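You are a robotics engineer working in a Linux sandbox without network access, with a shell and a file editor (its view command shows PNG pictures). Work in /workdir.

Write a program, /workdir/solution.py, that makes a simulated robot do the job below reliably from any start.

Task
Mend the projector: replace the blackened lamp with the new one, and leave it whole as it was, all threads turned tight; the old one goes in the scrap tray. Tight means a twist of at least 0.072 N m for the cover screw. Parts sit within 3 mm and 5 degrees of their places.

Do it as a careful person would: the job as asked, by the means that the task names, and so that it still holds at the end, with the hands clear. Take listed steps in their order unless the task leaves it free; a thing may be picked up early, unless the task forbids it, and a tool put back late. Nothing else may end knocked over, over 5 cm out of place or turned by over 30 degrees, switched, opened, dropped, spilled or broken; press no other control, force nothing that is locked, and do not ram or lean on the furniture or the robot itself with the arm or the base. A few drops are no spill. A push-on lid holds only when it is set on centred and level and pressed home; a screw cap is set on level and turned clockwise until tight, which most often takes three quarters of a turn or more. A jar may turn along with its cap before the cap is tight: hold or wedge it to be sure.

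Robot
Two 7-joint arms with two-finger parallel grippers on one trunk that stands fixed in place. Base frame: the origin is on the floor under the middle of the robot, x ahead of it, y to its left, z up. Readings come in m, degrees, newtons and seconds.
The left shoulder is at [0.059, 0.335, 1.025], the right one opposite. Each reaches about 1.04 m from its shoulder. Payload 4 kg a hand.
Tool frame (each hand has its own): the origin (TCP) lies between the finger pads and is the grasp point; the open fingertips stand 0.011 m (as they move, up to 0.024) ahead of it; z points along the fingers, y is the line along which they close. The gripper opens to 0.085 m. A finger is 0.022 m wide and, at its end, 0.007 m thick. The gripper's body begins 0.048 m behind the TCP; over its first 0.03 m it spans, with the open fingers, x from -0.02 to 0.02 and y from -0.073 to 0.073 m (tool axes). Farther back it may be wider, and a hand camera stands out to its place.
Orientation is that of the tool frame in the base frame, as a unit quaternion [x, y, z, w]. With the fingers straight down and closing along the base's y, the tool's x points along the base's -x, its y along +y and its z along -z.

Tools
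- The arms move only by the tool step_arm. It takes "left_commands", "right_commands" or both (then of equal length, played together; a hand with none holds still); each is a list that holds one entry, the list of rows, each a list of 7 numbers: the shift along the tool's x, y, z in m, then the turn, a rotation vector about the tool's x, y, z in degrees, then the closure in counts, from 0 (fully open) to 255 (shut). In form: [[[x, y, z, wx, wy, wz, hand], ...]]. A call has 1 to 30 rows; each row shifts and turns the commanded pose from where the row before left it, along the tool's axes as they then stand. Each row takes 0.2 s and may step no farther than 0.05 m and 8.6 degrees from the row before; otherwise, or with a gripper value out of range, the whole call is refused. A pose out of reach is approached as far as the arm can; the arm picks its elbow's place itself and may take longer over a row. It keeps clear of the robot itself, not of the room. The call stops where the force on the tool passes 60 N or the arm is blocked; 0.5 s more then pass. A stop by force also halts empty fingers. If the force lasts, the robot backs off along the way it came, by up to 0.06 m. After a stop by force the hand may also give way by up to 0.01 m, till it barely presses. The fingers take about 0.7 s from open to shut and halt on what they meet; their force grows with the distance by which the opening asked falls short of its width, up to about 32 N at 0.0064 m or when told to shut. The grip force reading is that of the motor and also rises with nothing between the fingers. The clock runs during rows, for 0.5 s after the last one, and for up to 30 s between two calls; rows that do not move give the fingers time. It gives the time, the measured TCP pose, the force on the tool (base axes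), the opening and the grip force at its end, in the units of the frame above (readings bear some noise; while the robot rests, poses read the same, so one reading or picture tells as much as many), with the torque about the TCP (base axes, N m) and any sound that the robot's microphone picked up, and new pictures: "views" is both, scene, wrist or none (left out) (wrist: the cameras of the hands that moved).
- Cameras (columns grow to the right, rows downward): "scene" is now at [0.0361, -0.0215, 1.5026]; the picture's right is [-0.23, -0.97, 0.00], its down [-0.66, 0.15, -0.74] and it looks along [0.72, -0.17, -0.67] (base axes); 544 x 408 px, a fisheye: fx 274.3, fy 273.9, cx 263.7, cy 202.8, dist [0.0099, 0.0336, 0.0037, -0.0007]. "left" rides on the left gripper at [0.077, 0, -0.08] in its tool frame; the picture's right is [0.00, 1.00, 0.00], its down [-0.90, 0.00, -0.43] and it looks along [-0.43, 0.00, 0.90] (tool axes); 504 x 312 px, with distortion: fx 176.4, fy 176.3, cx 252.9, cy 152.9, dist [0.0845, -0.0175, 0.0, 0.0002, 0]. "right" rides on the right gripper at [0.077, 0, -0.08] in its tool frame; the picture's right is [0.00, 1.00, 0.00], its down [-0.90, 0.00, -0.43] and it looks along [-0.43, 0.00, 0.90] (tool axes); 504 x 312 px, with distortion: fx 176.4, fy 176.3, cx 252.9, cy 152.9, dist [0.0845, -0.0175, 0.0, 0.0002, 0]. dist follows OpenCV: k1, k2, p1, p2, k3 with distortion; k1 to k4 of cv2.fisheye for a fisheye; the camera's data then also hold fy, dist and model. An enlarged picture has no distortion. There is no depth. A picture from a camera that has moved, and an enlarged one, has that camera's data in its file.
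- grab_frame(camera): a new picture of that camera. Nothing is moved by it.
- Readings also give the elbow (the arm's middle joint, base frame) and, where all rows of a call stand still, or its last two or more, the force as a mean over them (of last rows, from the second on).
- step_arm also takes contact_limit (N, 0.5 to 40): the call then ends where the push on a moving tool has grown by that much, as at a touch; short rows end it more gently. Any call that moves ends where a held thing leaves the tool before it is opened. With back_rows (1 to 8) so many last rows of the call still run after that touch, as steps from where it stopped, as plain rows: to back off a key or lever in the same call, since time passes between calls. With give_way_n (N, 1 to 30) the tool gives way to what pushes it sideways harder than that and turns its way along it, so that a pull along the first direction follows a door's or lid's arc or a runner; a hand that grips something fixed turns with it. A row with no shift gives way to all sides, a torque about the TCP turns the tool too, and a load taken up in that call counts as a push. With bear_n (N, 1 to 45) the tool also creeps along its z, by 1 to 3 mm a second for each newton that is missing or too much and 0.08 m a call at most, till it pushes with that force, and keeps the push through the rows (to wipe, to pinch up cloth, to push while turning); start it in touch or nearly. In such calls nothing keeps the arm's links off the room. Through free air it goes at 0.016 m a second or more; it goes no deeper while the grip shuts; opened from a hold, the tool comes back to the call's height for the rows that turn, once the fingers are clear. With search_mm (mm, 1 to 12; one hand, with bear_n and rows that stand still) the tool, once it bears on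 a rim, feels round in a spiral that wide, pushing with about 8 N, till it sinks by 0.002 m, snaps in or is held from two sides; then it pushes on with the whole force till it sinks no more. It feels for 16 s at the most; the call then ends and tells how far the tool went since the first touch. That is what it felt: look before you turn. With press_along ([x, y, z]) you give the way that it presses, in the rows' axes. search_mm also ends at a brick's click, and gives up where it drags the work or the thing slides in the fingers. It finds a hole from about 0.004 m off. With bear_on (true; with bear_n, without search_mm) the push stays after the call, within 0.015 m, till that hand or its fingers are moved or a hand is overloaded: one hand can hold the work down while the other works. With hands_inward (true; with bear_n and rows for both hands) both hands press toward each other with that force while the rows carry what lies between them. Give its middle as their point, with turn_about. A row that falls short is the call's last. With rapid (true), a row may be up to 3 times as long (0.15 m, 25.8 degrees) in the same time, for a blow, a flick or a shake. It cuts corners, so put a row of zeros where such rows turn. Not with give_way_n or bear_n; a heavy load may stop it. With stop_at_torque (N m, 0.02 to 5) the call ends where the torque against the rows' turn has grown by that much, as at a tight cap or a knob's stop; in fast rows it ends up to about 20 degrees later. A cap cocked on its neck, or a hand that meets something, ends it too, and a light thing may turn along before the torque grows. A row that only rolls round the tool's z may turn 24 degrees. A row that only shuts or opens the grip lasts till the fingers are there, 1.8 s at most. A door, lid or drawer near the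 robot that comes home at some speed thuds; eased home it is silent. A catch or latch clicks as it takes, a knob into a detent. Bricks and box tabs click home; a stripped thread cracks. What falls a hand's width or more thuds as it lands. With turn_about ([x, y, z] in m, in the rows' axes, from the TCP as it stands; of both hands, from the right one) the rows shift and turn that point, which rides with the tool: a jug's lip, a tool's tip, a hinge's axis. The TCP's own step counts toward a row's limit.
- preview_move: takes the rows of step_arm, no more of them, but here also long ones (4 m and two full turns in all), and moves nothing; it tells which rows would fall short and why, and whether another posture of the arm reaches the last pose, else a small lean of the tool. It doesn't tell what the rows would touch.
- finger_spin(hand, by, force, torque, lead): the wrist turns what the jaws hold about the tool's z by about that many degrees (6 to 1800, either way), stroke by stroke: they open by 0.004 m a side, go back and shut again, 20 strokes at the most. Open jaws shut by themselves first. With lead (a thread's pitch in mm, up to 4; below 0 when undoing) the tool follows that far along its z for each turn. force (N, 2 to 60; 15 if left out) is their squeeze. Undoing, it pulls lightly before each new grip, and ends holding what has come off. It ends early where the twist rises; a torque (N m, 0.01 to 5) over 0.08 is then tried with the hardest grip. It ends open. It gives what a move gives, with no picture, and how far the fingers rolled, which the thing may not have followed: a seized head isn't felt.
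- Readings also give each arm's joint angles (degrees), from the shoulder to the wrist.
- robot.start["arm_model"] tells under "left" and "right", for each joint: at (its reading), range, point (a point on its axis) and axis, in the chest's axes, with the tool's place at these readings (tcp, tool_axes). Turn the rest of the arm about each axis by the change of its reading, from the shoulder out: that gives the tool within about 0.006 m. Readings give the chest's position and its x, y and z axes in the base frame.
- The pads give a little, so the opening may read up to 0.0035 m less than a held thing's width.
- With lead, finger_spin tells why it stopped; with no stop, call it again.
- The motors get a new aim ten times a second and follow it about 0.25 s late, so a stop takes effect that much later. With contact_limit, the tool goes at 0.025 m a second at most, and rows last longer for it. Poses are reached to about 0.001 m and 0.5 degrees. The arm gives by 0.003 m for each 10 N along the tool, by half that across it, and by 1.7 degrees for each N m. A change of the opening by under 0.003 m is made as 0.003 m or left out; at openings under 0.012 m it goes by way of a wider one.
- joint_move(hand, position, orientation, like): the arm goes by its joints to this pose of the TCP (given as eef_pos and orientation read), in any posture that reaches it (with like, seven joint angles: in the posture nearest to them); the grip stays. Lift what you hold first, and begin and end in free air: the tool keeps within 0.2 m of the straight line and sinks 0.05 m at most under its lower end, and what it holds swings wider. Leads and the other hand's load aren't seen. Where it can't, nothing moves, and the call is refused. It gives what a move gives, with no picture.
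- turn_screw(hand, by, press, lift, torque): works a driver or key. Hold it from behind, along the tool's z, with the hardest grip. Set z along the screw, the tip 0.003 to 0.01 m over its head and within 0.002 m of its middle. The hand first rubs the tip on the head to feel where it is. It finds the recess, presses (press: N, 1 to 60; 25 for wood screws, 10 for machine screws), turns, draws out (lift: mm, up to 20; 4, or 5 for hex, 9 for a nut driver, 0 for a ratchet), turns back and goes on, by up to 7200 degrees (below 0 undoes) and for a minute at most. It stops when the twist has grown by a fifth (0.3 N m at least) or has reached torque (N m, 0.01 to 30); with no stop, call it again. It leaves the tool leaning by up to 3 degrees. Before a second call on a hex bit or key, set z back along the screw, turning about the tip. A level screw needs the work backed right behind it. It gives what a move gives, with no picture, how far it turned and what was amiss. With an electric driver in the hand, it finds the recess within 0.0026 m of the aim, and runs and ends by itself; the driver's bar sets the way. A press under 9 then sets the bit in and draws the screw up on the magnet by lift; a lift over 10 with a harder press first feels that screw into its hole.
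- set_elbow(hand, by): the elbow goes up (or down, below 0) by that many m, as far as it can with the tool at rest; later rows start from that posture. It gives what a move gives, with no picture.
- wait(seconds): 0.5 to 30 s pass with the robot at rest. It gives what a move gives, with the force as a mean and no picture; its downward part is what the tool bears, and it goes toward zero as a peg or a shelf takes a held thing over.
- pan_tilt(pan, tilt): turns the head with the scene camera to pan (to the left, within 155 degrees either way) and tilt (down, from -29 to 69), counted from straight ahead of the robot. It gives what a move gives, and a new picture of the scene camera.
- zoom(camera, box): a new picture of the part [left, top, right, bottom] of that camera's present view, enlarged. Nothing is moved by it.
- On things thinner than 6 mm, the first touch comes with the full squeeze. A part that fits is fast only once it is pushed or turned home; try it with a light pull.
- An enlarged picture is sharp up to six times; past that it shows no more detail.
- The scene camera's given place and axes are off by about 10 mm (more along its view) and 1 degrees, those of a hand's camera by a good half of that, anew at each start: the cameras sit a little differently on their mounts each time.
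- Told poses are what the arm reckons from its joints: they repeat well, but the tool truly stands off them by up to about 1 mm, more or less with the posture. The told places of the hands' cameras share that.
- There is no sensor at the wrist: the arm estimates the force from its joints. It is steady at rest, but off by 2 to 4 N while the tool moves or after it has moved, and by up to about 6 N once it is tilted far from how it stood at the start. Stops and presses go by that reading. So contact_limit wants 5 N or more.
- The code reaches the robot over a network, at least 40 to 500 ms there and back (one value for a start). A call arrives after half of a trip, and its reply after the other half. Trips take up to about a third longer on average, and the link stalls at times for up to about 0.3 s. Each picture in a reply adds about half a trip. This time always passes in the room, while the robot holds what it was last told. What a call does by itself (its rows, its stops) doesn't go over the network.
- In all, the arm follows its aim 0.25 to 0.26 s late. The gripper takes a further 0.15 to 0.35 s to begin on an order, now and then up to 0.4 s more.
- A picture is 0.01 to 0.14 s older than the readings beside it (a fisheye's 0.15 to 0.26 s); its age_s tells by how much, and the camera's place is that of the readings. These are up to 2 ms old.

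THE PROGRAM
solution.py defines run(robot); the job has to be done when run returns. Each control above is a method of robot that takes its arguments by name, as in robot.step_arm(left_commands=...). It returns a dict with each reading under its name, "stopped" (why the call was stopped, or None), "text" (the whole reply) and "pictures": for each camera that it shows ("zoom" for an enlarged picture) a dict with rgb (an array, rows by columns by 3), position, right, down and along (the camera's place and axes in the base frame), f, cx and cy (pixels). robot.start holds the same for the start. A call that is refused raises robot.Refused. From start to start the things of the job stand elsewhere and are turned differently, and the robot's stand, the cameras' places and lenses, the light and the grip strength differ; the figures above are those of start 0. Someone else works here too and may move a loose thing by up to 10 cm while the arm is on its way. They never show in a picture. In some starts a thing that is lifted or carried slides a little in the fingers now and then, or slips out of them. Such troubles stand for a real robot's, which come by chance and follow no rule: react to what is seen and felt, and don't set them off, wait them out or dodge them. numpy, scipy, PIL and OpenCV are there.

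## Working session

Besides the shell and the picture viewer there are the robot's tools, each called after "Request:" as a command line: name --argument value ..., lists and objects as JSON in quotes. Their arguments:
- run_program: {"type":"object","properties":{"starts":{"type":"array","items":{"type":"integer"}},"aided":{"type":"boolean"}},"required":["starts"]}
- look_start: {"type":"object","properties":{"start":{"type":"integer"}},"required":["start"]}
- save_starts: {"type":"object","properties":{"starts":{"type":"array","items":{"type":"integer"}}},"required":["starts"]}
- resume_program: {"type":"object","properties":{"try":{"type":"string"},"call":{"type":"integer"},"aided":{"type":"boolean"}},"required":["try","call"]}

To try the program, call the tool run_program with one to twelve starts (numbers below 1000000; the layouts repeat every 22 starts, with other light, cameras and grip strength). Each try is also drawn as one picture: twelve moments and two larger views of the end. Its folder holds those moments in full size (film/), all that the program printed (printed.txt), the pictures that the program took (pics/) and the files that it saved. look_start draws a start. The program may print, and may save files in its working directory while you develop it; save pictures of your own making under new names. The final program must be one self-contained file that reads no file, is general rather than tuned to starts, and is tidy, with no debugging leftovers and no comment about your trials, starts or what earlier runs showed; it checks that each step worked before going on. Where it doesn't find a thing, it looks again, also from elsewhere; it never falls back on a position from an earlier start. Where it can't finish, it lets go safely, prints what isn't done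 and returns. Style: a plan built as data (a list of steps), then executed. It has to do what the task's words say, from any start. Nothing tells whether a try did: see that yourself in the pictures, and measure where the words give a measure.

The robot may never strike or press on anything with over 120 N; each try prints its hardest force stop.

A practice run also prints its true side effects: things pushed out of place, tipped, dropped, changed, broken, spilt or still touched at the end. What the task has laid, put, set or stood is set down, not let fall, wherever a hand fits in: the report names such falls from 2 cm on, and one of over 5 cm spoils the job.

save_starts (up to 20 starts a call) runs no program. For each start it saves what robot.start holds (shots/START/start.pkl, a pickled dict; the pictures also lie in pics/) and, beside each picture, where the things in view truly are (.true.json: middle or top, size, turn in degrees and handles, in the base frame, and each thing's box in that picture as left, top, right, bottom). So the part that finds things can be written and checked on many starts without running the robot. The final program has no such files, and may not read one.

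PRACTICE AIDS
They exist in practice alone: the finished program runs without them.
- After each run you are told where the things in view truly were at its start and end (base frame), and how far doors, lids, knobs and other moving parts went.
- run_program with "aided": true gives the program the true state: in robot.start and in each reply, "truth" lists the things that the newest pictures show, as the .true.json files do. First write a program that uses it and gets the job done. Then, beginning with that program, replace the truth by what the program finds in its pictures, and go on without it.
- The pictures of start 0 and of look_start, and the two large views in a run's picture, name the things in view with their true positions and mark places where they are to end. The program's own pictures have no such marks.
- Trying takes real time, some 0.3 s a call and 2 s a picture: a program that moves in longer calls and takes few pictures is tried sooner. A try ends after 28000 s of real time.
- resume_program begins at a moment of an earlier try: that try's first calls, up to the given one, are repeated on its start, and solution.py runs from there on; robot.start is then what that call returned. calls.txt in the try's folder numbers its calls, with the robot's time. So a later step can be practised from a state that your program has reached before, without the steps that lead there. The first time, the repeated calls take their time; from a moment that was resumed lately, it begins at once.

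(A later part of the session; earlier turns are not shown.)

```bash
cd /workdir; cat src/30_arm.py
```

```text
# --------------------------------------------------------------------------------------------------- the robot

UPPER_ARM, FOREARM, WRIST_TO_TCP, LONGEST_REACH = 0.4207, 0.3144, 0.3095, 0.727
EASY_JOINTS = (-22, 19, -17, 84, 6, 78, 149)
CAMERA_MOUNT = frame((0.077, 0, -0.08)) @ turn(-25.5 * Y) @ turn(90 * Z)
FULL_OPENING, OPENING_PER_COUNT = 0.0853, 0.0003345
PAD_DEPTH, FINGER_HALF = 0.012, 0.011  # from the middle of a pad to its tip, and to its side
HOVER = 0.085  # a grip begins and ends this far over its place
HAND = [block((-20, 20), (-73, 73), (-110, -48)), block((-48, 48), (-48, 48), (-310, -78)),
        block((48, 96), (-16, 16), (-110, -72)), block((48, 72), (-50, 50), (-200, -145))]

Posture = namedtuple("Posture", "reach lean swerve bend twist")


def fingertips_ahead(opening):
    """How far the fingertips stand ahead of the TCP: they swing forward as they close."""
    return np.sqrt(0.05715 ** 2 - (opening / 2 - 0.0062) ** 2) - 0.0331


@lru_cache
def fingers(opening):
    inner, tip = opening / 2 / MM, fingertips_ahead(opening) / MM
    return [shape for side in (-1, 1) for shape in (
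        block((-11, 11), (side * inner, side * (inner + 8)), (tip - 21, tip)),
        block((-11, 11), (side * inner, side * (inner + 14)), (tip - 39, tip - 21)),
        block((-15, 15), (side * inner, side * (inner + 28)), (-48, tip - 39)))]


def roll_between(start, goal):
    swung = turn(swing_between(start[:3, 2], goal[:3, 2])) @ start
    return turn_of(inverse(swung) @ goal)[2]


def line(start, goal, step, full_turns=0):
    """Poses along the straight way to the goal; the hand rolls the shortest way, and so many full turns more."""
    swing, roll = swing_between(start[:3, 2], goal[:3, 2]), roll_between(start, goal) + 360 * full_turns
    way = goal[:3, 3] - start[:3, 3]
    count = 1 + int(max(np.linalg.norm(way) / step, np.hypot(np.linalg.norm(swing), roll) / 8))
    return [shifted(turned_about(start, start[:3, 3], share * swing), share * way) @ turn(share * roll * Z)
            for share in np.arange(1, count + 1) / count]


def arched(heights):
    """The heights with every dip between two higher ones filled in."""
    return np.minimum(np.maximum.accumulate(heights), np.maximum.accumulate(heights[::-1])[::-1])


def arc(start, point, angle, step):
    """Poses along a turn about the vertical through a point."""
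    count = 1 + int(abs(angle) / step)
    return [turned_about(start, point, angle * share * Z) for share in np.arange(1, count + 1) / count]


class Head:
    """The camera that overlooks the table."""

    def __init__(self, robot):
        self.robot, self.lens, self.mount = robot, robot.start["pictures"]["scene"], np.eye(4)

    def face(self, point):
        way = point - self.lens["position"]
        reply = self.robot.pan_tilt(pan=float(bearing(way)), tilt=float(min(angle_between(way, Z) - 90, 69)))
        self.lens = reply["pictures"]["scene"]

    def look(self, point, radius):
        """An enlarged picture of what lies within radius of the point."""
        way = (point - self.lens["position"]) @ told_axes(self.lens)
        pixel = [self.lens["cx"], self.lens["cy"]] + self.lens["f"] * np.radians(angle_between(way, Z)) * unit(way[:2])
        half = np.clip(self.lens["f"] * np.arctan(radius / np.linalg.norm(way)), 45, 200)
        pixel = np.clip(pixel, half, np.array(self.lens["rgb"].shape[1::-1]) - half)
        box = [round(edge) for edge in (*(pixel - half), *(pixel + half))]
        picture = self.robot.zoom(camera="scene", box=box)["pictures"]["zoom"]
        return View(picture, frame(picture["position"], told_axes(picture)), self.mount)

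    def overview(self, centre):
        self.face(centre)
        across = unit(np.cross(Z, centre - self.lens["position"]))
        return [self.look(centre + shift * across, 0.35) for shift in (0, 0.33, -0.33)] + [self.look(centre, 0.9)]

    def calibrate(self, shapes, pose):
        """Find how the camera really sits, from where it sees a thing whose pose is known."""
        middle, slack = apply(pose, middle_of(shapes)), freedom((10, 10, 10), (1, 1, 1))
        self.face(middle)
        view = self.look(middle, 0.2)
        match = slide(view, shapes, pose, 0.06, 2, view.axes[:, 2])
        match = fit([view], shapes, match.pose, slack, (12, 8, 6, 4, 3, 2), view.eye)
        if match.score > 0.5:
            self.mount = inverse(view.hand) @ pose @ inverse(match.pose) @ view.camera


class Chain:
    """An arm's joints."""

    def __init__(self, start, name):
        model = start["arm_model"][name]
        self.chest = frame(start["chest position"], np.transpose(start["chest axes"]))
        self.tool = frame(model["tcp"], Rotation.from_matrix(np.transpose(model["tool_axes"])).as_matrix())
        self.at, self.points, self.axes = (np.array(model[key]) for key in ("at", "point", "axis"))

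    def pose(self, joints):
        pose = self.chest
        for angle, point, axis in zip(joints - self.at, self.points, unit(self.axes)):
            pose = pose @ frame(point) @ turn(angle * axis) @ frame(-point)
        return pose @ self.tool


class Arm:
    def __init__(self, robot, name, side):
        self.robot, self.name, self.side = robot, name, side
        self.chain = Chain(robot.start, name)
        self.shoulder = np.array([0.059, 0.335 * side, 1.025])
        self.lens, self.mount = robot.start["pictures"][name], CAMERA_MOUNT
        self.closure = 0
        self.held = self.hold = self.grip = None  # the part in the fingers, its hold, and its pose in the tool frame
        self.stuck = False
        self.read(robot.start)

    def read(self, reply):
        axes = Rotation.from_quat(reply[self.name + "_orientation"]).as_matrix()
        self.pose = frame(reply[self.name + "_eef_pos"], axes)
        self.opening, self.squeeze = reply[self.name + "_gripper_width"], reply[self.name + "_grip_force"]
        self.lift = reply[self.name + "_contact_force"][2]
        self.joints = np.array(reply[self.name + "_joint angles"])
        self.twist = -self.side * self.joints[6]
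        if self.held and self.opening < max(self.hold.width - 0.008, 0.003):
            raise Trouble(f"the {self.give_up().name} slipped out of the fingers")

    def give_up(self):
        part, self.held = self.held, None
        part.lost_at = apply(self.pose @ self.grip, part.middle)
        return part

    # What it can reach.

    def bearing_to(self, point):
        return bearing(point - self.shoulder)

    def posture(self, pose):
        """With the elbow up: the wrist's distance from the shoulder, the upper arm's lean and the wrist's angles."""
        span = pose[:3, 3] - WRIST_TO_TCP * pose[:3, 2] - self.shoulder
        reach = np.linalg.norm(span)
        along = (FOREARM ** 2 - UPPER_ARM ** 2 + reach ** 2) / (2 * reach)
        up = unit(Z - span * span[2] / reach ** 2)
        forearm = along * span / reach - np.sqrt(max(FOREARM ** 2 - along ** 2, 0)) * up
        hinge = np.cross(forearm, pose[:3, 2])
        return Posture(reach, angle_between(span, Z) - angle_between(span, span - forearm),
                       angle_between(hinge, np.cross(Z, span)), angle_between(forearm, pose[:3, 2]),
                       np.degrees(np.arctan2(hinge @ pose[:3, 0], -hinge @ pose[:3, 1])))

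    def strain(self, pose):
        """How near the pose is to the arm's limits: 0 is at ease, and infinity is beyond them."""
        reach, lean, swerve, bend, twist = self.posture(pose)
        shares = [(reach - 0.67) / (LONGEST_REACH - 0.67), (0.4 - reach) / 0.1, (22 - lean) / 14, (bend - 100) / 12,
                  (40 - bend) / 25, (swerve - 75) / 35, (abs(twist) - 110) / 50]
        return np.inf if max(shares) > 1 else float(np.sum(np.maximum(shares, 0) ** 2))

    def is_tangled(self):
        """Whether the arm got stuck, or its shoulder or wrist has bent over to the other side."""
        return self.stuck or min(self.joints[1], self.joints[5]) < 0

    def joint_move(self, pose, like):
        """Go to the pose by the joints, and tell whether the robot found a way."""
        try:
            self.read(self.robot.joint_move(hand=self.name, position=pose[:3, 3].tolist(), like=like.tolist(),
                                            orientation=Rotation.from_matrix(pose[:3, :3]).as_quat().tolist()))
        except self.robot.Refused:
            return False
        return True

    def turn_joints(self, joints):
        """Rise, then turn all joints together to these angles: at one go, or else in short stages."""
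        joints, goal = np.array(joints), self.chain.pose(joints)
        if self.pose[2, 3] < goal[2, 3] - 0.02:
            self.play(self.rows(line(self.pose, self.drawn_in(at_least(self.pose, goal[2, 3])), 0.02)))
        if not self.joint_move(goal, joints):
            for stages_left in range(8, 0, -1):
                like = self.joints + (joints - self.joints) / stages_left
                pose = at_least(self.chain.pose(like), goal[2, 3])
                if not self.joint_move(pose, like):
                    self.play(self.rows(line(self.pose, pose, 0.01)) + self.still())
        self.stuck = abs(self.joints - joints).max() > 25
        if self.stuck:
            raise Trouble(f"the {self.name} arm cannot change its posture")

    def raise_elbow(self):
        """Over many moves the elbow wanders off to the side, and the joints come near their ends."""
        if abs(self.joints[2]) > 40:
            self.read(self.robot.set_elbow(hand=self.name, by=0.3))

    def drawn_in(self, pose):
        """The pose, brought towards the shoulder as far as is needed to reach it."""
        inward = unit((self.shoulder - pose[:3, 3]) * [1, 1, 0])
        for _ in range(100):
            if self.posture(pose).reach < LONGEST_REACH:
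                break
            pose = shifted(pose, 3 * MM * inward)
        return pose

    # Moving.

    def rows(self, poses):
        rows, last = [], self.pose
        for pose in poses:
            change = inverse(last) @ pose
            shift, spin = change[:3, 3].round(4), turn_of(change).round(1)
            rows.append([*shift.tolist(), *spin.tolist(), self.closure])
            last = last @ frame(shift) @ turn(spin)
        return rows

    def still(self):
        return [[0] * 6 + [self.closure]]

    def play(self, rows, **options):
        """Run the rows, and tell whether the arm was stopped on the way."""
        for first in range(0, len(rows), 30):
            reply = self.robot.step_arm(**{self.name + "_commands": [rows[first:first + 30]]}, **options)
            self.read(reply)
            if reply["stopped"]:
                return True
        return False

    def is_at(self, goal, within, degrees):
        return is_near(self.pose, goal, within, degrees)

    def move(self, goal, via=()):
        legs = zip([self.pose, *via], [*via, goal])
        self.play(self.rows(pose for start, end in legs for pose in line(start, end, 0.035)) + self.still())
        if not self.is_at(goal, 0.006, 2):
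            self.play(self.rows(line(self.pose, goal, 0.02)) + self.still())
        if not self.is_at(goal, 0.02, 6):
            self.stuck = True
            raise Trouble(f"the {self.name} arm did not get where it should")

    def settle(self, goal):
        """Take out what is left of the error at the end of a move."""
        for _ in range(4):
            if self.is_at(goal, 0.4 * MM, 0.3):
                return
            self.play(self.rows(line(self.pose, goal, 0.01)) + self.still(), contact_limit=12)

    def roll_to(self, pose, way):
        """Roll the hand that way about its own axis, till it is turned like the pose."""
        angle = way * ((way * roll_between(self.pose, pose) + 10) % 360 - 10)
        count = 1 + int(abs(angle) / 23)
        self.play([[0, 0, 0, 0, 0, round(angle / count, 2), self.closure]] * count)

    def feel_to(self, goal, step=0.005, limit=10):
        """Go slowly towards the goal, and tell whether something was touched."""
        return self.play(self.rows(line(self.pose, goal, step)), contact_limit=limit)

    def touch_down(self, depth, limit=6):
        return self.feel_to(shifted(self.pose, -depth * Z), MM, limit)

    def pressing(self, force):
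        """The options for a call that presses down with so much more than the force that is read now."""
        return {"bear_n": float(max(self.lift + force, 1)), "press_along": (-Z @ self.pose[:3, :3]).tolist()}

    def travel(self, goal, safe_height):
        """Go up, across and down, turning the wrist the way round that its stops allow.
        safe_height tells for a pose on the way how high the hand has to be there."""
        twist = self.posture(self.drawn_in(at_least(goal, safe_height(goal)))).twist
        full_turns = round((self.twist - twist - roll_between(self.pose, goal)) / 360)
        if full_turns or not self.is_at(goal, 0.03, 20):
            course = [self.pose] + line(self.pose, goal, 0.033, full_turns)
            heights = arched([self.pose[2, 3], *maximum_filter1d([safe_height(pose) for pose in course], 3), goal[2, 3]])
            course = [self.drawn_in(at_height(pose, height)) for pose, height in zip(course, heights[1:])]
            if self.pose[2, 3] < course[0][2, 3] - 0.01:
                self.move(course[0])
            self.move(at_least(course[-1], goal[2, 3]), course[1:-1])
        if not self.is_at(goal, 0.003, 1):
            self.move(goal)

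    def open_to(self, opening):
        closure = int(np.clip((FULL_OPENING - opening) / OPENING_PER_COUNT, 0, 255))
        if closure != self.closure:
            self.closure = closure
            self.play(self.still())

    def release(self, hold):
        """Open the fingers a little, and draw them off upwards before they spread."""
        start = self.pose
        self.open_to(hold.width + 0.016)
        self.feel_to(shifted(start, 0.04 * Z))
        self.move(self.drawn_in(shifted(start, HOVER * Z)))
        self.open_to(FULL_OPENING)

    # Seeing.

    def picture(self, left=0, top=0, width=504):
        box = [round(left), round(top), round(left + width), min(round(top + width * 312 / 504), 312)]
        picture = self.robot.zoom(camera=self.name, box=box)["pictures"]["zoom"]
        view = View(picture, frame(self.pose[:3, 3], told_axes(picture) @ CAMERA_MOUNT[:3, :3].T), self.mount)
        view.in_the_way = [(fingers(round(self.opening, 3)), view.hand)]
        return view

    def overview(self):
        return [self.picture(left, top, 300) for top, left in product((0, 126), (0, 204))] + [self.picture()]

    def look(self, point, radius):
        """An enlarged picture of what lies within radius of the point."""
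        x, y, depth = apply(inverse(self.pose @ self.mount), point)
        depth = max(depth, 0.02)
        offset, (k1, k2) = complex(x, y) / depth, self.lens["dist"][:2]
        square = min(abs(offset), 1.5) ** 2
        offset *= 1 + k1 * square + k2 * square ** 2
        pixel = complex(self.lens["cx"], self.lens["cy"]) + self.lens["f"] * offset
        height = np.clip(2.2 * self.lens["f"] * radius / depth, 52, 312)
        width = height * 504 / 312
        return self.picture(np.clip(pixel.real - width / 2, 0, 504 - width),
                            np.clip(pixel.imag - height / 2, 0, 312 - height), width)

    def calibrate(self):
        """Find how the camera really sits on the hand, from where it sees the open fingers.  Tells if that worked."""
        self.open_to(FULL_OPENING)
        whole, *close = self.picture(), self.picture(20, 150, 252), self.picture(232, 150, 252)
        for view in [whole, *close]:
            view.in_the_way = []
        hand, along, slack = whole.hand, whole.axes[:, 2], freedom((4, 4, 4), (0.5, 0.5, 0.5))
        match = best(slide(whole, FINGER_RIMS, shifted(hand, depth * along), 0.014, 2, along)
                     for depth in np.linspace(-0.016, 0.016, 9))
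        match = fit([whole], FINGER_RIMS, match.pose, slack, (8, 5, 3), whole.eye)
        match = fit(close, FINGER_RIMS + FINGER_SEAMS, match.pose, slack, pivot=whole.eye)
        if match.score > 0.7:
            self.mount = inverse(match.pose) @ whole.camera
        return match.score > 0.7

    def check_grip(self):
        """Measure how the part sits in the fingers: it may have slid down, or swung unless it hangs straight."""
        def search(swings):
            guesses = [shifted(turned_about(pose, pads, swing * hinge), MM * (across * np.cross(hinge, Z) - drop * Z))
                       for swing, across, drop in product(swings, (-3, 0, 3), range(-12, 28, 3))]
            rough = sorted(guesses, key=lambda guess: -score(view, part.shapes, guess))
            matches = [fit([view], part.shapes, guess, slack, (10, 6, 4, 3, 2, 1.5)) for guess in [pose] + rough[:4]]
            return max(matches, key=lambda m: m.score - 8 * np.linalg.norm(apply(m.pose - pose, part.middle)))

        part = self.held
        view = self.look(apply(self.pose @ self.grip, part.middle), part.radius + 0.01)
        pose, hinge = view.hand @ self.grip, view.hand[:3, 1]
        pads = apply(view.hand, (fingertips_ahead(self.opening) - PAD_DEPTH) * Z)
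        may_swing = not part.is_round(part.origin)
        slack = freedom((2, 1, 2), (0.3, 3 * may_swing, 2), view.hand[:3, :3])
        match = search(range(-32, 33, 4) if may_swing else [0])
        if may_swing and match.score < 0.7:
            match = best([match, search([*range(-92, -35, 4), *range(36, 93, 4)])])
        if match.score > 0.5:
            seen = inverse(view.hand) @ match.pose
            self.grip = frame(seen[:3, 3]) @ turn(swing_between(self.grip[:3, 2], seen[:3, 2])) @ frame(
                axes=self.grip[:3, :3])

    def bringing(self, point):
        """The hand, shifted so that the origin of the held part is at the point."""
        return shifted(self.pose, point - apply(self.pose, self.grip[:3, 3]))

    def height_over(self, place):
        return apply(self.pose @ self.grip - place, self.held.middle)[2]

    def holds_over(self, place, height):
        """Whether the held part is more than that over the place, and has not just slid down in the fingers."""
        if self.height_over(place) > height:
            self.check_grip()
        return self.height_over(place) > height
```

```bash
cd /workdir; sed -n 1,260p src/40_bench.py
```

```text
# ---------------------------------------------------------------------------------------------------- the bench

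ROOMY = 0.02
LOWEST_PASSAGE = 0.075  # over the table: that clears a lamp or the shield, should someone have moved it
WORK_AREA = 0.48  # round the projector; farther out there may be a wall
ROBOT_AREA = 0.4  # round the trunk
SCATTER = [0 * X, 0.15 * Y, -0.15 * Y, -0.15 * X, 0.15 * X, 0.3 * Y, -0.3 * Y]  # from where a screw was dropped
# Where the left hand overlooks the table, mirrored for the right one: heading, tilt, roll, x, y and height.
LOOKOUTS = [(10, 17, 0, 0.53, 0.2, 0.32), (-25, 25, 180, 0.585, 0.09, 0.35), (5, 25, 180, 0.637, 0.385, 0.35)]

Option = namedtuple("Option", "cost arm pose hold", defaults=[None] * 3)


class HeldFast(Trouble):
    """A part does not come away under a light pull."""


def cheapest(options, trouble):
    option = min(options, key=lambda option: option.cost, default=Option(np.inf))
    if option.cost == np.inf:
        raise Trouble(trouble)
    return option


def clearance(boxes, obstacles):
    """The least gap between two sets of boxes, up to ROOMY."""
    low, high = boxes.min(axis=1)[:, None], boxes.max(axis=1)[:, None]
    apart = np.maximum(low - obstacles.max(axis=1), obstacles.min(axis=1) - high).max(axis=2)
    return min([ROOMY] + [gap_between(boxes[i], obstacles[k]) for i, k in np.argwhere(apart < ROOMY)])


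class Bench:
    """Keeps track of where the things are, looks for them and carries them about."""

    def __init__(self, robot):
        self.head, self.arms = Head(robot), [Arm(robot, "left", 1), Arm(robot, "right", -1)]
        self.at_work = None
        self.table = 0.75  # a usual height, till the projector has been seen
        self.bad_spots = []  # where a part was to be set down, but no table was felt
        self.false_screws = []  # where a fallen screw seemed to lie, but none could be picked up
        lamp_stances = [resting(0.004, [0]), resting(0.014, range(0, 360, 20), 90)]
        self.projector = Part("projector", PROJECTOR, [resting(DECK_HEIGHT, ALL_ROUND)])
        self.leaflet = Part("leaflet", LEAFLET, [resting(0.137, ALL_ROUND, -60)])
        self.tray = Part("scrap tray", TRAY, [resting(0, HALF_ROUND)])
        self.driver = Part("screwdriver", DRIVER, [resting(0.0155, ALL_ROUND, 83.5)], BY_HANDLE, BY_HANDLE_ANYHOW)
        self.new_lamp = Part("new lamp", [*LAMP_ENDS, lathe(BULB, LIGHT)], lamp_stances, BY_BULB, BY_BASE)
        self.old_lamp = Part("blackened lamp", [*LAMP_ENDS, lathe(BULB, DARK)], lamp_stances, BY_BULB, BY_BASE)
        self.shield = Part("heat shield", SHIELD, [resting(0.004, [0]), resting(0.022, range(0, 360, 20), 90)],
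                           BY_SLEEVE)
        self.cover = Part("cover", COVER, [resting(0.009, HALF_ROUND)], BY_SIDES)
        self.pegs = Part("pair of pegs", PEGS, [resting(0.02, ALL_ROUND)])
        self.fitted = [self.old_lamp, self.shield, self.cover]
        self.parts = [self.projector, self.leaflet, self.tray, self.driver, self.new_lamp, self.pegs, *self.fitted]
        self.screws = [Screw(Socket(self.projector, MM * np.array([*post, 0]) + COVER_TOP * Z, THREAD_LENGTH),
                             Socket(self.pegs, MM * np.array([*spot, 0]), 0)) for post, spot in zip(POSTS, PEG_SPOTS)]

    # Going about.

    def rest(self, arm):
        if arm.is_tangled():
            arm.turn_joints(EASY_JOINTS)
        arm.travel(arm.chain.pose(EASY_JOINTS), self.passing_height)

    def make_way(self):
        if self.at_work:
            self.rest(self.at_work)
        self.at_work = None

    def go(self, arm, pose):
        """One arm works at a time: the other one first goes out of its way."""
        if self.at_work is not arm or arm.is_tangled():
            self.make_way()
        self.at_work = arm
        arm.travel(pose, partial(self.carrying_height, arm, self.obstacles()) if arm.held else self.passing_height)
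        arm.raise_elbow()

    def passing_height(self, pose):
        return max(pose[2, 3], self.table + 0.25)

    def carrying_height(self, arm, obstacles, pose):
        """What is carried may slip, so it is lifted no higher than it takes to pass well over the other things."""
        boxes = np.vstack([[shape.box for shape in HAND + fingers(arm.hold.width)], arm.held.boxes(arm.grip)])
        boxes = apply(at_height(pose, 0), boxes)
        heights = self.table + np.arange(LOWEST_PASSAGE - boxes[..., 2].min(), 0.28, 0.015)
        return next((height for height in heights if clearance(boxes + (height - 0.01) * Z, obstacles) >= ROOMY),
                    self.table + 0.28)

    def recover(self):
        """After a mishap: open an empty hand and lift it straight up, clear of everything."""
        for arm in self.arms:
            if not arm.held:
                arm.open_to(min(arm.opening + 0.012, FULL_OPENING))
            if arm.pose[2, 3] < self.table + 0.24:
                arm.feel_to(shifted(arm.pose, 0.03 * Z), limit=20)
                arm.move(arm.drawn_in(at_height(arm.pose, self.table + 0.25)))
            if not arm.held:
                arm.open_to(FULL_OPENING)

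    def holder(self, part):
        return next((arm for arm in self.arms if arm.held is part), None)

    def usable_arms(self):
        return [arm for arm in self.arms if arm.held] or self.arms

    def known(self, *but):
        return [part for part in self.parts if part.pose is not None and part not in but]

    def obstacles(self, *but):
        """Boxes round the things.  A hand comes from above, so the room under an overhang is no use to it."""
        boxes = np.reshape([box for part in self.known(*but) for box in part.boxes(part.pose)], (-1, 8, 3))
        boxes[np.ptp(boxes[:, ::2, 2], axis=1) < 0.1 * MM, ::2, 2] = self.table - 0.01
        return boxes

    def middle_of_work(self):
        return np.array([0.68, 0, self.table] if self.projector.pose is None
                        else [*self.projector.centre[:2], self.table])

    def effort(self, arm, pose, opening, obstacles, least_gap=0.003, rise=HOVER):
        """What it costs to bring the hand down to the pose: infinity where that is out of reach or too tight."""
        strain = arm.strain(pose) + arm.strain(shifted(pose, rise * Z))
        if strain == np.inf:
            return np.inf
        boxes = apply(pose, [shape.box for shape in HAND + fingers(opening)])
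        astray = (abs(boxes[..., 1]) > 0.5) & (level_distance(boxes, self.middle_of_work()) > WORK_AREA + 0.14)
        if boxes[..., 2].min() < self.table or astray.any() or (arm.side * boxes[..., 1]).min() < -0.26:
            return np.inf
        gap = min(clearance(boxes, obstacles), boxes[:len(HAND), :, 2].min() - self.table - 0.008)
        return strain + 3 * (1 - gap / ROOMY) if gap > least_gap else np.inf

    def grip_effort(self, arm, pose, hold, obstacles):
        return self.effort(arm, shifted(pose, hold.touch * Z), hold.opening, obstacles, hold.least_gap)

    # Finding things.

    def note(self, part, pose):
        if part is self.cover and pose[:3, 0] @ self.projector.pose[:3, 0] < 0:
            pose = pose @ turn(180 * Z)  # it looks the same from both ends
        part.pose = pose
        if part is self.projector:
            self.table = pose[2, 3] - DECK_HEIGHT
            for inner in self.fitted:
                inner.pose = pose
        for screw in self.screws:
            if screw.socket and screw.socket.thing is part:
                screw.pose = pose @ screw.socket.places[0]

    def note_table(self, height):
        """Take the table's height from a touch, which is surer than a match."""
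        for thing in (self.pegs, self.projector):
            thing.give = 0
            self.note(thing, shifted(thing.pose, (height + (thing.stances[0].pose - thing.pose)[2, 3]) * Z))

    def marks(self, part, close):
        """The shapes by which the part is known, from close by or from afar."""
        if part is self.pegs:
            holes = [hole for screw, hole in zip(self.screws, PEG_HOLES) if screw.socket is not screw.peg]
            return PEG_TOPS + holes + (BOARD_CORNER if close else PEGS + BOARD)
        if part is not self.projector:
            return part.shapes
        return (DECK if close else PROJECTOR) + (COVER if self.cover in self.fitted else [])

    def what_hides(self, part):
        but = [part, self.tray, *([self.cover] if part is self.projector and self.cover in self.fitted else [])]
        return [(other.shapes, other.pose) for other in self.known(*but)]

    def with_what_hides(self, view, part):
        """Tell the view what is in its way.  A screw is only believed where nothing else might look like one."""
        if part in self.screws:
            for other in self.known(self.projector, self.leaflet, self.tray, self.pegs, *self.fitted):
                view.overlook(other.shapes, other.pose, 0.002)
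            for screw in self.screws:
                for socket in (screw.hole, screw.peg):
                    view.overlook(SCREW[:1] if socket is screw.socket else MOUTH, socket.mouth, 0.0015)
            for pose in self.false_screws:
                view.overlook(SCREW, pose, 0)
        else:
            view.in_the_way += self.what_hides(part)
            view.in_the_way += [(arm.held.shapes, arm.pose @ arm.grip) for arm in self.arms if arm.held]
        return view

    def viewpoint(self, part, pose, point, away, slants):
        """The easiest hand pose for a clear look at a point of the part, from that far and at one of the slants."""
        obstacles, hiding, options = self.obstacles(), self.what_hides(part), []
        away = max(away, 0.21) if self.holder(self.driver) else away
        for arm, heading, slant in product(self.usable_arms(), ALL_ROUND, slants):
            eye, hand = point - away * pointing(heading, slant)[:3, 2], pointing(heading, slant + 10, 180)
            hand = shifted(hand, eye - apply(hand, arm.mount[:3, 3]))
            cost = self.effort(arm, hand, FULL_OPENING, obstacles, 0.01, 0) + slants.index(slant)
            if cost < np.inf and not (arm.held and clearance(arm.held.boxes(hand @ arm.grip), obstacles) < 0.01):
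                cost += 2 * distance(arm.pose[:3, 3], eye) + abs(arm.posture(hand).twist - arm.twist) / 180
                options.append(Option(cost + 6 * (1 - part.share_in_sight(pose, eye, hiding)), arm, hand))
        return cheapest(options, f"no hand can look at the {part.name}")

    def floor_under(self, point):
        """The point, lowered onto the top of whatever is under it."""
        things = [(part.shapes, part.pose) for part in self.known(self.leaflet, self.tray)] + [(BOARD, self.pegs.pose)]
        tops = [pose[2, 3] + shape.box[-1, 2] for shapes, pose in things if is_upright(pose) for shape in shapes
                if all(abs(apply(inverse(pose), point) - shape.box.mean(axis=0))[:2] < np.ptp(shape.box, 0)[:2] / 2)]
        return np.array([*point[:2], max([self.table] + tops)])

    def appearances(self, part, pose):
        """Pairs of shapes and poses: the ways in which the part may look, if it is about where that pose has it."""
        middle = apply(pose, part.middle)
        if part in self.screws:
            spot = self.floor_under(middle)
            looks = [(SCREW_SIDE, part.ON_ITS_SIDE), (SCREW_UNDERSIDE, part.ON_ITS_HEAD), (SCREW_TOP, part.ON_ITS_TIP)]
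            if any(level_distance(socket.mouth[:3, 3], spot) < 0.006 for socket in (part.hole, part.peg)):
                looks[-1] = SCREW_TOP, part.LEANING_IN_A_HOLE
            return [(shapes, part.places([spot], stance, stance.turns)) for shapes, stance in looks]
        poses = [turned_about(pose, middle, angle * Z) for angle in ([0] if part.is_round(pose) else [0, -7, 7])]
        poses += [] if is_upright(part.stances[-1].pose) else part.poses_at([*middle[:2], self.table])
        return [(self.marks(part, True), poses)]

    def examine(self, arm, part, guess, roughly=False):
        """Match the part in an enlarged picture of where it is thought to be."""
        middle, radius = apply(guess, part.middle), part.radius
        doubt = min(0.045, 2 * radius) if roughly else min(0.02, radius)
        if part is self.projector:
            middle, radius = apply(guess, 0.04 * Z), 0.06
        view = self.with_what_hides(arm.look(middle, radius + 0.6 * doubt), part)
        return best(locate(view, shapes, poses, doubt, part.slack) for shapes, poses in self.appearances(part, guess))

    def believe(self, part, match):
        """Note the match if it is good enough, and tell whether it is."""
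        if match.score > part.least_match:
            self.note(part, match.pose)
            part.clarity = match.score
        return match.score > part.least_match

    def verify(self, part, guesses):
        """Take a hand's camera close to each of the guesses, till one of them proves to be the part."""
        found = []
        for guess in guesses:
            if best(found).score > SURE_MATCH:
                break
            try:
                _, arm, pose, _ = self.viewpoint(part, guess, apply(guess, part.middle), *part.outlook)
            except Trouble:
                continue
            self.go(arm, pose)
            found.append(self.examine(arm, part, self.examine(arm, part, guess, roughly=True).pose))
        return self.believe(part, best(found))

    def lookouts(self, arm):
        return [shifted(pointing(heading * arm.side, tilt, roll), (x, y * arm.side, self.table + height))
                for heading, tilt, roll, x, y, height in LOOKOUTS]

    def overviews(self):
        """Sets of pictures of the table: first from the head, then from the hands, the nearest lookout first."""
        self.make_way()
        yield self.head.overview(self.middle_of_work())
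        stops = [(arm, pose) for arm in self.usable_arms() for pose in self.lookouts(arm)]
        for arm, pose in sorted(stops, key=lambda stop: distance(stop[1][:3, 3], self.middle_of_work())):
            self.go(arm, pose)
            yield arm.overview()

    def sight(self, part, views):
        radius = WORK_AREA + (0.3 if self.projector.pose is None else 0)
```

```bash
cd /workdir; sed -n 261,500p src/40_bench.py
```

```text
        views = [self.with_what_hides(view, part) for view in views]
        found = sightings(views, part, self.marks(part, False), self.middle_of_work(), radius)
        return [match for match in found if level_distance(match.pose[:3, 3], 0) > ROBOT_AREA]

    def floor_along(self, view, pixel):
        """Where the line of sight through the pixel comes down, or None if that is hidden or far off."""
        ray = view.ray(pixel)
        for height in self.table + np.arange(0.15, 0, -0.004) if ray[2] < -0.4 else ():
            point = view.eye + ray * (height - view.eye[2]) / ray[2]
            floor = self.floor_under(point)
            if height < floor[2] + 0.006:
                return floor if in_sight(view.eye, floor[None], view.in_the_way)[0] else None
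        return None

    def specks_near(self, screw):
        """From afar a screw is a mere speck.  Gives lists of its likely poses, looking ever farther round."""
        tried = []
        for shift in SCATTER:
            spot, found = self.floor_under(screw.lost_at + shift), []
            try:
                _, arm, pose, _ = self.viewpoint(screw, frame(spot), spot, 0.24, (15, 0, 30))
            except Trouble:
                continue
            self.go(arm, pose)
            for view in arm.overview()[:-1]:
                for merit, pixel in specks(self.with_what_hides(view, screw), round(BY_HEAD.width * view.scale(spot))):
                    point = self.floor_along(view, pixel)
                    if merit and point is not None:
                        found.append((merit - 0.5 * level_distance(point, spot), point))
            fresh = len(tried)
            for _, point in sorted(found, key=lambda pair: -pair[0]):
                if len(tried) < fresh + 8 and all(level_distance(point, other) > 0.01 for other in tried):
                    tried.append(point)
            yield screw.places(tried[fresh:], screw.ON_ITS_SIDE, [0])

    def search(self, part):
        rounds = self.specks_near(part) if part in self.screws else (
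            [match.pose for match in self.sight(part, views)[:3] if match.score > FAIR_MATCH]
            for views in self.overviews())
        if not any(self.verify(part, guesses) for guesses in rounds):
            self.false_screws.clear()
            raise Trouble(f"found no {part.name}")

    def find(self, part):
        """A part that has got lost may have dropped back to where it came from, into its seat, or on the table."""
        if part.pose is None and not self.holder(part):
            likely = []
            if part.lost_at is not None:
                likely = [pose for pose in (part.origin, self.projector.pose)
                          if level_distance(apply(pose, part.middle), part.lost_at) < 0.03]
                likely += part.places([[*part.lost_at[:2], self.table]], part.stances[0], [yaw_of(part.origin)])
            if not self.verify(part, likely):
                self.search(part)

    def confirm(self, arm, part):
        """Make sure of where the part is: someone may have moved it."""
        if not (self.believe(part, self.examine(arm, part, part.pose)) or self.verify(part, [part.pose])):
            self.search(part)

    def approach(self, thing, plan, lookout):
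        """Go and look at the thing from the lookout for the planned option; plan anew if it is elsewhere."""
        for _ in range(4):
            option, expected = plan(), thing.pose
            self.go(option.arm, lookout(option))
            self.confirm(option.arm, thing)
            if is_near(expected, thing.pose, 0.012, 10):
                self.go(option.arm, lookout(option))
                return option._replace(pose=thing.pose @ inverse(expected) @ option.pose)
        raise Trouble(f"the {thing.name} is not where it was seen")

    def free_places(self, part, stance, yaws):
        """Poses of the part near the projector where the table or the board is bare all under it, best first."""
        def has_room(place):
            cells = (np.vstack(part.boxes(place)) + apply(place, part.middle) - 2 * spots[0, 0]) / (2 * cell)
            return pick_up_pixels(room, cells[:, 0] + 1j * cells[:, 1]).min() > part.radius / 2

        cell, centre, found = 0.005, self.middle_of_work(), []
        spots = spots_round(centre, WORK_AREA + 0.07, cell)
        self.make_way()
        self.head.face(centre)
        view = self.head.look(centre, WORK_AREA + 0.1)
        away = {thing: level_distance(spots, thing.centre) - thing.radius for thing in self.known(self.leaflet)}
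        room = cell * np.max([bare_room(view, spots, (away[thing] > 0) & (away[thing] < 0.05))
                              for thing in (self.projector, self.tray, self.driver) if thing in away], axis=0)
        apart = np.min([gaps for thing, gaps in away.items() if thing is not part]
                       + [level_distance(spots, bad) - 0.03 for bad in self.bad_spots], axis=0)
        out = level_distance(spots, centre)
        merit = np.minimum(room, 0.08) + 0.5 * np.minimum(apart, 0.14) - 0.1 * out
        for arm in self.usable_arms():
            left = (out < WORK_AREA) & (np.minimum(room, apart) > 0.04)
            left &= abs(level_distance(spots, arm.shoulder) - 0.56) < 0.14
            for _ in range(8):
                if left.any():
                    found.append((merit[left].max(), spots[left][merit[left].argmax()]))
                    left &= level_distance(spots, found[-1][1]) > 0.04
        found.sort(key=lambda pair: -pair[0])
        return list(filter(has_room, part.places([spot for _, spot in found], stance, yaws)))

    # Carrying things.  A place is a pose of the part, relative to an anchor, or in the base frame without one.

    def choose_place(self, arm, part, hold, grip, anchor, places):
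        base = np.eye(4) if anchor is None else anchor.pose
        obstacles = self.obstacles(part, self.tray, *(self.fitted if anchor is self.projector else []))
        options = [Option(self.grip_effort(arm, base @ place @ inverse(grip), hold, obstacles) + rank / len(places),
                          arm, base @ place) for rank, place in enumerate(places)]
        return min(options, key=lambda option: option.cost, default=Option(np.inf))

    def choose_grasp(self, part, pose, anchor, places, arms=None):
        """The easiest way to take the part from the pose to one of the places.  Other holds are a last resort."""
        obstacles = self.obstacles(part)
        options = [Option(10 * rank + cost + self.grip_effort(arm, hand, hold, obstacles), arm, hand, hold)
                   for rank, hold in enumerate(part.holds[:1] if is_upright(pose) else part.holds)
                   for cost, hand in part.grasps(pose, hold) for arm in arms or self.arms]
        chosen, tried = Option(np.inf), 0
        for cost, arm, hand, hold in sorted(options, key=lambda option: option.cost):
            if cost >= chosen.cost or tried > 20:
                break
            cost += self.choose_place(arm, part, hold, part.grip_in(hand, pose), anchor, places).cost
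            tried += cost < np.inf
            if cost < chosen.cost:
                chosen = Option(cost, arm, hand, hold)
        return chosen

    def can_carry(self, part, anchor, places):
        arm = self.holder(part)
        if arm:
            return self.choose_place(arm, part, arm.hold, arm.grip, anchor, places).cost < np.inf
        return self.choose_grasp(part, part.pose, anchor, places).cost < np.inf

    def seize(self, part, anchor, places, arms=None):
        """Close the fingers on the part, with a grip that suits one of the places.  Returns the arm and the hold."""
        def plan():
            return cheapest([self.choose_grasp(part, part.pose, anchor, places or [part.pose], arms)],
                            f"no hand can take the {part.name} to its place")

        self.find(part)
        _, arm, grasp, hold = self.approach(self.projector if part in self.fitted else part, plan,
                                            lambda option: shifted(option.pose, HOVER * Z))
        arm.open_to(hold.opening)
        arm.move(shifted(grasp, 0.05 * Z))
        if arm.feel_to(shifted(grasp, 0.004 * Z)) and not arm.is_at(grasp, 0.008, 2):
            raise Trouble(f"something is in the way of the fingers at the {part.name}")
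        for higher in (0, 0.002, 0.004):  # the fingers may close on the holder that the part lies in
            arm.open_to(hold.opening)
            arm.settle(shifted(grasp, higher * Z))
            arm.open_to(0)
            if arm.opening < hold.width + 0.004:
                break
        if not -0.005 < arm.opening - hold.width < 0.004:
            raise Trouble(f"the fingers did not get the {part.name}")
        return arm, hold

    def take(self, part, anchor, places, arms=None):
        """Pick the part up, unless it is in a hand already, and return the arm."""
        if self.holder(part):
            return self.holder(part)
        arm, hold = self.seize(part, anchor, places, arms)
        grasp, fitted = arm.pose, self.fitted
        arm.held, arm.hold, arm.grip = part, hold, part.grip_in(grasp, part.pose)
        part.home, part.origin, part.pose = part.pose if part.home is None else part.home, part.pose, None
        self.fitted = [inner for inner in fitted if inner is not part]
        if arm.feel_to(shifted(grasp, 0.025 * Z), 0.003, 14 if part is self.cover else 30):
            arm.held, part.pose, self.fitted = None, part.origin, fitted
            arm.feel_to(grasp)
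            raise HeldFast(f"the {part.name} is still held fast")
        arm.move(shifted(grasp, HOVER * Z))
        return arm

    def put(self, arm, anchor, places):
        """Set the held part down on the best of the places, let go and look whether it is there."""
        part = arm.held

        def plan():
            return cheapest([self.choose_place(arm, part, arm.hold, arm.grip, anchor, places)],
                            f"no place for the {part.name}")

        def hand_at(place, lift):
            return shifted(place @ inverse(arm.grip), lift * Z)

        def beside(option):
            hand = hand_at(option.pose, HOVER + part.radius - 0.02)
            return arm.drawn_in(shifted(hand, -1.2 * part.radius * unit(hand[:3, 0] * [1, 1, 0])))

        arm.check_grip()
        if anchor is None:
            place = plan().pose
            self.go(arm, hand_at(place, HOVER))
        else:
            place = self.approach(anchor, plan, beside).pose
        arm.move(hand_at(place, HOVER))
        arm.check_grip()
        arm.move(hand_at(place, HOVER))
        touched = arm.feel_to(hand_at(place, 0.022))
        if not touched:
            arm.settle(hand_at(place, 0.018))
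        pressing = arm.pressing(10)
        touched = touched or arm.touch_down(0.033)
        if anchor is self.projector:
            self.push_home(arm, place, pressing)
        elif not touched or arm.holds_over(place, 0.012):
            self.bad_spots.append(place[:3, 3])
            raise Trouble(f"the {part.name} does not rest on the table")
        self.let_go(arm)
        if anchor is self.projector:
            self.check_seat(arm, part)
        else:
            self.confirm(arm, part)

    def let_go(self, arm):
        part = arm.give_up()
        part.pose = arm.pose @ arm.grip
        if is_upright(part.pose):
            part.pose = turned_about(part.pose, part.pose[:3, 3], swing_between(part.pose[:3, 2], Z))
        arm.release(arm.hold)

    def push_home(self, arm, seat, pressing):
        """Press the held part down; if it then stands on the rim, feel it into its seat."""
        arm.play(arm.still() * 4, **pressing)
        if arm.holds_over(seat, 0.003) and arm.height_over(seat) < 0.018:
            arm.play(arm.still() * 3, search_mm=4, **pressing)
        if arm.holds_over(seat, 0.003):
            raise Trouble(f"the {arm.held.name} does not go into its seat")

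    def check_seat(self, arm, part):
        """Look whether the part stands in its seat, and not higher up."""
        others = self.fitted
        self.fitted = others + [part]
        self.confirm(arm, self.projector)
        view = self.with_what_hides(arm.look(part.centre, part.radius + 0.012), part)
        match = best(fit([view], part.shapes, shifted(part.pose, lift * Z), freedom((0.5, 0.5, 1), (0, 0, 0)))
                     for lift in (0, 0.006, 0.013))
        if match.score < FAIR_MATCH or match.pose[2, 3] - part.pose[2, 3] > 0.004:
            self.fitted, part.pose = others, None if match.score < FAIR_MATCH else match.pose
            raise Trouble(f"the {part.name} is not in its seat")

    def carry(self, part, anchor, places):
        self.put(self.take(part, anchor, places), anchor, places)
```

```bash
cd /workdir; sed -n 1,300p src/50_job.py
```

```text
# ---------------------------------------------------------------------------------------------------- the job

LOOSEN, TIGHTEN = 1, -1  # the way a screw turns, seen from above
# The driver is set on a little short of a screw's slots, and turned into them and on.  A part of that turn is enough
# to free a tight screw, and to take a snug one well past the twist asked for.
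LEAD, PLAY, FULL_TURN, ENOUGH_TURN = 15, 6, 45, 24
IN_THE_RECESS = 0.0027  # the driver's tip is then less than this over the cover
SEATED_HEIGHT = 0.004  # of a screw's head over the cover, as the fingers feel it
STROKE, RISE_PER_STROKE = 270, 0.000525  # with the fingers
UPRIGHT_REACH, LONGEST_SLIDE = 0.665, 0.15  # from a shoulder to a screw; of the projector on the table
# Where a screw or the driver's tip is tried, in millimetres from where its hole was seen, till it goes in.
TRIALS = [0 * X] + [apply(turn(angle * Z), radius * X) for radius, angles in (
    (1.8, (0, 180, 60, 240, 120, 300)), (3.1, range(30, 360, 60))) for angle in angles]
# The driver can only be picked up from the side.  With its tip on a bare spot of the board it is then swivelled in
# the fingers, till it points nearly along them and its bit still shows to the camera.
RESTING_SLANT, WORKING_SLANT, WORKING_SLANTS = 70, -2, (-11.5, 2)
SWIVEL_LEAN = 12  # leaning so, the driver swivels under the downward push alone, and its tip does not skid
STEEPEST_TILT = 73  # of the hand meanwhile: beyond that, its camera would meet the board
TIP_UP = resting(0.047, ALL_ROUND, 112)  # how it is laid down when it has swung too far back
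SWIVEL_SPOTS = MM * np.array([(x, -135, -12) for x in (-175, -125, -75, -25)])


def slant_of(grip):
    """How far the held driver points away from the fingers' direction, towards the hand's camera."""
    return np.degrees(np.arctan2(-grip[0, 2], -grip[2, 2]))


def swivelled(grip, by):
    return turned_about(grip, (fingertips_ahead(BY_HANDLE.width) - PAD_DEPTH) * Z, by * Y)


def standing(grip, point, heading):
    """The pose of a hand whose driver stands upright on the point, with the camera towards the heading."""
    hand = pointing(heading, 0, 180)
    hand = turn(swing_between(hand[:3, :3] @ grip[:3, 2], Z)) @ hand
    return shifted(hand, point - apply(hand, grip[:3, 3]))


def short_of(hand):
    """Where the hand has a clear look at a screw's place, before it goes there."""
    return shifted(hand, 0.03 * (Z - unit(hand[:3, 0] * [1, 1, 0])))


class Job(Bench):
    def __init__(self, robot):
        super().__init__(robot)
        self.slid = np.zeros(3)  # how far the projector has been slid

    def hole_of(self, screw):
        return screw.hole.mouth[:3, 3]

    def nearest_arm(self, point):
        return min(self.arms, key=lambda arm: level_distance(point, arm.shoulder))

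    # The steps of the plan.

    def get_ready(self):
        self.withdraw()
        for arm in self.arms:
            elsewhere = self.lookouts(arm)
            while not arm.calibrate():
                if not elsewhere:
                    raise Trouble(f"the {arm.name} camera does not show its fingers clearly")
                self.go(arm, elsewhere.pop(0))

    def survey(self):
        self.mind_the_leaflet()
        self.search(self.projector)
        self.make_way()
        self.head.calibrate(self.marks(self.projector, False), self.projector.pose)
        self.mind_the_leaflet()
        for part in (self.tray, self.driver, self.new_lamp, self.pegs):
            self.search(part)

    def bring_projector_near(self):
        """A screw can only be turned from straight above: slide the projector if one is too far out for that."""
        def reach(pull):
            return max(level_distance(self.hole_of(screw) + pull, shoulder) for screw in self.screws)

        def option(pull):
            room = min(clearance(self.projector.boxes(shifted(self.projector.pose, share * pull)), obstacles)
                       for share in (0.5, 1))
            return Option(np.linalg.norm(pull) - room if room > 0.004 else np.inf, pose=pull)

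        shoulder = self.nearest_arm(self.pegs.centre).shoulder  # of the arm that gets at the driver
        if reach(0) > UPRIGHT_REACH + 0.012:
            obstacles = np.vstack([self.obstacles(self.projector, *self.fitted), [apply(self.pegs.pose, BOARD[0].box)]])
            pulls = [pull for pull in spots_round(0, LONGEST_SLIDE, 0.01).reshape(-1, 3) if reach(pull) < UPRIGHT_REACH]
            self.slide_projector(cheapest(map(option, pulls), "no room to slide the projector").pose)

    def slide_projector_back(self):
        if np.linalg.norm(self.slid) > 0.035:
            self.slide_projector(-self.slid)

    def stand_ready(self, name):
        """See to it that the part stands upright, where a hand can take it to its seat."""
        part = getattr(self, name)
        for _ in range(4):
            self.find(part)
            upright = is_upright(part.origin if self.holder(part) else part.pose)
            if upright and self.can_carry(part, self.projector, self.seats(part)):
                return
            self.move_to_free_spot(part)
        raise Trouble(f"the {part.name} cannot be stood up within reach")

    def drive_screws(self, way):
        """Turn both screws with the driver, till their slots are seen to have gone round far enough."""
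        lag = 0  # of the bit's blades behind the fingers, if they have the handle by its corners
        for screw in [screw for screw in self.screws if not self.is_driven(screw, way)]:
            for _ in range(4):
                self.drive(self.ready_driver(), screw, way, lag)
                if self.is_driven(screw, way):
                    break
                lag += FULL_TURN - PLAY - way * screw.driven
            else:
                raise Trouble("the driver does not turn the screw")

    def undo_screw(self, number):
        height = 0
        for _ in range(4):
            strokes = max(round((THREAD_LENGTH - height) / RISE_PER_STROKE), 1) + 1
            height, kept_hold = self.spin(self.screws[number], LOOSEN, strokes)
            if (kept_hold and height > 0.85 * THREAD_LENGTH) or height < -THREAD_LENGTH:
                return
        raise Trouble("the screw does not come up")

    def park_screw(self, number):
        screw = self.screws[number]
        try:
            self.move_screw(screw, screw.peg)
        except HeldFast:
            self.recover()
            self.spin(screw, LOOSEN, 4)
            raise

    def set_aside(self, name):
        part = getattr(self, name)
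        self.find(part)
        if self.holder(part) or level_distance(part.centre, self.projector.pose[:3, 3]) < 0.05:
            yaws = yaw_of(self.projector.pose) + np.array([0, 30, -30, 60, -60])
            self.carry(part, None, self.free_places(part, part.stances[0], yaws))

    def scrap_old_lamp(self):
        lamp, spots = self.old_lamp, [0 * X, 0.025 * X, -0.025 * X]
        self.find(lamp)
        if not self.is_in_tray(lamp):
            standing = is_upright(lamp.origin if self.holder(lamp) else lamp.pose)
            self.carry(lamp, self.tray, lamp.places(spots, lamp.stances[0 if standing else 1], ALL_ROUND))
        if not self.is_in_tray(lamp):
            raise Trouble("the blackened lamp is not in the tray")

    def fit_part(self, name):
        part = getattr(self, name)
        if part not in self.fitted:
            self.stand_ready(name)
            self.carry(part, self.projector, self.seats(part))

    def run_screw_in(self, number):
        """Put the screw in its hole and spin it in, till it is down and the fingers slip on it."""
        screw = self.screws[number]
        self.move_screw(screw, screw.hole)
        for strokes in (7, 3, 3, 3):
            height = self.spin(screw, TIGHTEN, strokes)[0]
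            self.check_socket(self.look_into(screw.hole), screw)
            if height < 0.0008:
                before = self.slots_of(screw)
                kept_hold = self.spin(screw, TIGHTEN, 1, 45)[1]
                if kept_hold and abs(wrapped(self.slots_of(screw) - before, 90)) < 12:
                    return
        raise Trouble("the screw does not go down")

    def withdraw(self):
        for arm in self.arms:
            self.rest(arm)
        self.at_work = None

    def put_away(self):
        self.put_driver_back()
        for arm in self.arms:
            if arm.held in self.screws:
                self.move_screw(arm.held, arm.held.peg)
            elif arm.held:
                self.move_to_free_spot(arm.held)

    def empty_hands(self):
        """The last resort: lower what is held over where it came from, and let go."""
        for arm in self.arms:
            if arm.held:
                way_back = apply(arm.held.origin - arm.pose @ arm.grip, arm.held.middle) * [1, 1, 0]
                self.go(arm, arm.drawn_in(shifted(arm.pose, way_back)))
                if arm.touch_down(arm.pose[2, 3] - self.table):
                    self.let_go(arm)

    # The loose parts.

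    def mind_the_leaflet(self):
        """Note where the leaflet stands, if there is one: it is in the way, and it has pictures of the parts."""
        self.leaflet.pose = None
        match = best(self.sight(self.leaflet, next(self.overviews())))
        if match.score > SURE_MATCH:
            self.leaflet.pose = match.pose

    def slide_projector(self, by):
        """Hold it by its screwed-on cover, and move it along the table."""
        arm, hold = self.seize(self.cover, None, [], [self.nearest_arm(self.cover.centre - self.slid)])
        start = arm.pose
        arm.feel_to(shifted(start, by), 0.004, 25)
        moved = (arm.pose - start)[:3, 3] * [1, 1, 0]
        self.slid += moved
        self.note(self.projector, shifted(self.projector.pose, moved))
        arm.release(hold)
        self.confirm(arm, self.projector)
        if distance(moved, by) > 0.01:
            raise Trouble("the projector does not slide")

    def seats(self, part):
        return [turn(yaw * Z) for yaw in ([0] if part is self.cover else ALL_ROUND)]

    def is_in_tray(self, part):
        return part.pose is not None and all(abs(apply(inverse(self.tray.pose), part.centre)) < (0.06, 0.04, 0.04))

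    def move_to_free_spot(self, part):
        """Stand the part on a free spot; if no grip allows that, lay it there so that the next grip will."""
        def upright(place):
            return part.places([[*apply(place, part.middle)[:2], self.table]], part.stances[0], EVERY_WAY)

        places = self.free_places(part, part.stances[0], EVERY_WAY)
        if self.can_carry(part, None, places):
            self.carry(part, None, places)
        else:
            self.carry(part, None, self.halfway_places(part, part.stances[-1], upright))

    def halfway_places(self, part, stance, goals, let_go_in=None):
        """Free places to lay the part, from which a new grip can take it on; goals gives the poses to go on to.
        It may be let go in another stance, from which it topples into the first."""
        change = inverse(stance.pose) @ (let_go_in or stance).pose
        onward = [(self.choose_grasp(part, place, None, goals(place)).cost, place @ change)
                  for place in self.free_places(part, stance, EVERY_WAY)]
        for most in (2, 4, 8, 16):
            places = [place for cost, place in onward if cost < most]
            if self.can_carry(part, None, places):
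                break
        return places

    # The screwdriver.

    def take_driver(self):
        """Pick it up with the arm that works the screws; first move it, or the new lamp, if that grip has no room."""
        def is_handy(pose):
            return self.choose_grasp(driver, pose, None, [pose], [arm]).hold is BY_HANDLE

        driver, arm = self.driver, self.nearest_arm(self.pegs.centre)
        if arm.held is not driver or arm.hold is not BY_HANDLE:
            self.find(driver)
            if not self.holder(driver):
                self.find(self.new_lamp)
                handle = apply(driver.pose, BY_HANDLE.height * Z)
                if self.holder(self.new_lamp) or level_distance(self.new_lamp.centre, handle) < 0.08:
                    self.move_to_free_spot(self.new_lamp)
            if self.holder(driver) or not is_handy(driver.pose):
                self.carry(driver, None, list(filter(is_handy, self.free_places(driver, driver.stances[0], EVERY_WAY))))
            self.take(driver, None, [], [arm])
        if arm.hold is not BY_HANDLE:
            raise Trouble("the screwdriver lies awkwardly")
        return arm

    def ready_driver(self):
        """Get the driver into a hand, pointing along its fingers, and return the arm."""
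        arm = self.take_driver()
        for _ in range(4):
            arm.check_grip()
            if WORKING_SLANTS[0] < slant_of(arm.grip) < WORKING_SLANTS[1]:
                return arm
            self.swivel_driver(arm, WORKING_SLANT)
        raise Trouble("the screwdriver does not swivel in the fingers")

    def swivel_driver(self, arm, slant):
        """Press the driver's tip on the board, and swing the hand about the handle till it has that slant."""
        def hands(spot, heading, veer, count):
            for share in np.linspace(0, 1, count):
                grip = swivelled(arm.grip, share * by)
                hand = standing(grip, spot, heading + share * veer)
                lean = min(-np.sign(by) * SWIVEL_LEAN, STEEPEST_TILT - slant_of(grip))
                yield turned_about(hand, spot, -lean * hand[:3, 1])

        def option(way):
            efforts = (self.effort(arm, hand, arm.hold.width, obstacles, rise=0.02) for hand in hands(*way, 3))
            return Option(sum(efforts) + abs(way[2]) / 40, arm, way)

        by, obstacles = slant - slant_of(arm.grip), self.obstacles()
        ways = product(apply(self.pegs.pose, SWIVEL_SPOTS), ALL_ROUND, (0, 40, -40, 80, -80))
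        way = cheapest(map(option, ways), "no room to swivel the screwdriver").pose
        course = list(hands(*way, 5 * int(abs(by) / 15) + 6))
        self.go(arm, shifted(course[0], 0.02 * Z))
        arm.check_grip()
        if abs(slant_of(arm.grip) + by - slant) > 6:
            return
        force = arm.lift + 0.6 * arm.squeeze
```

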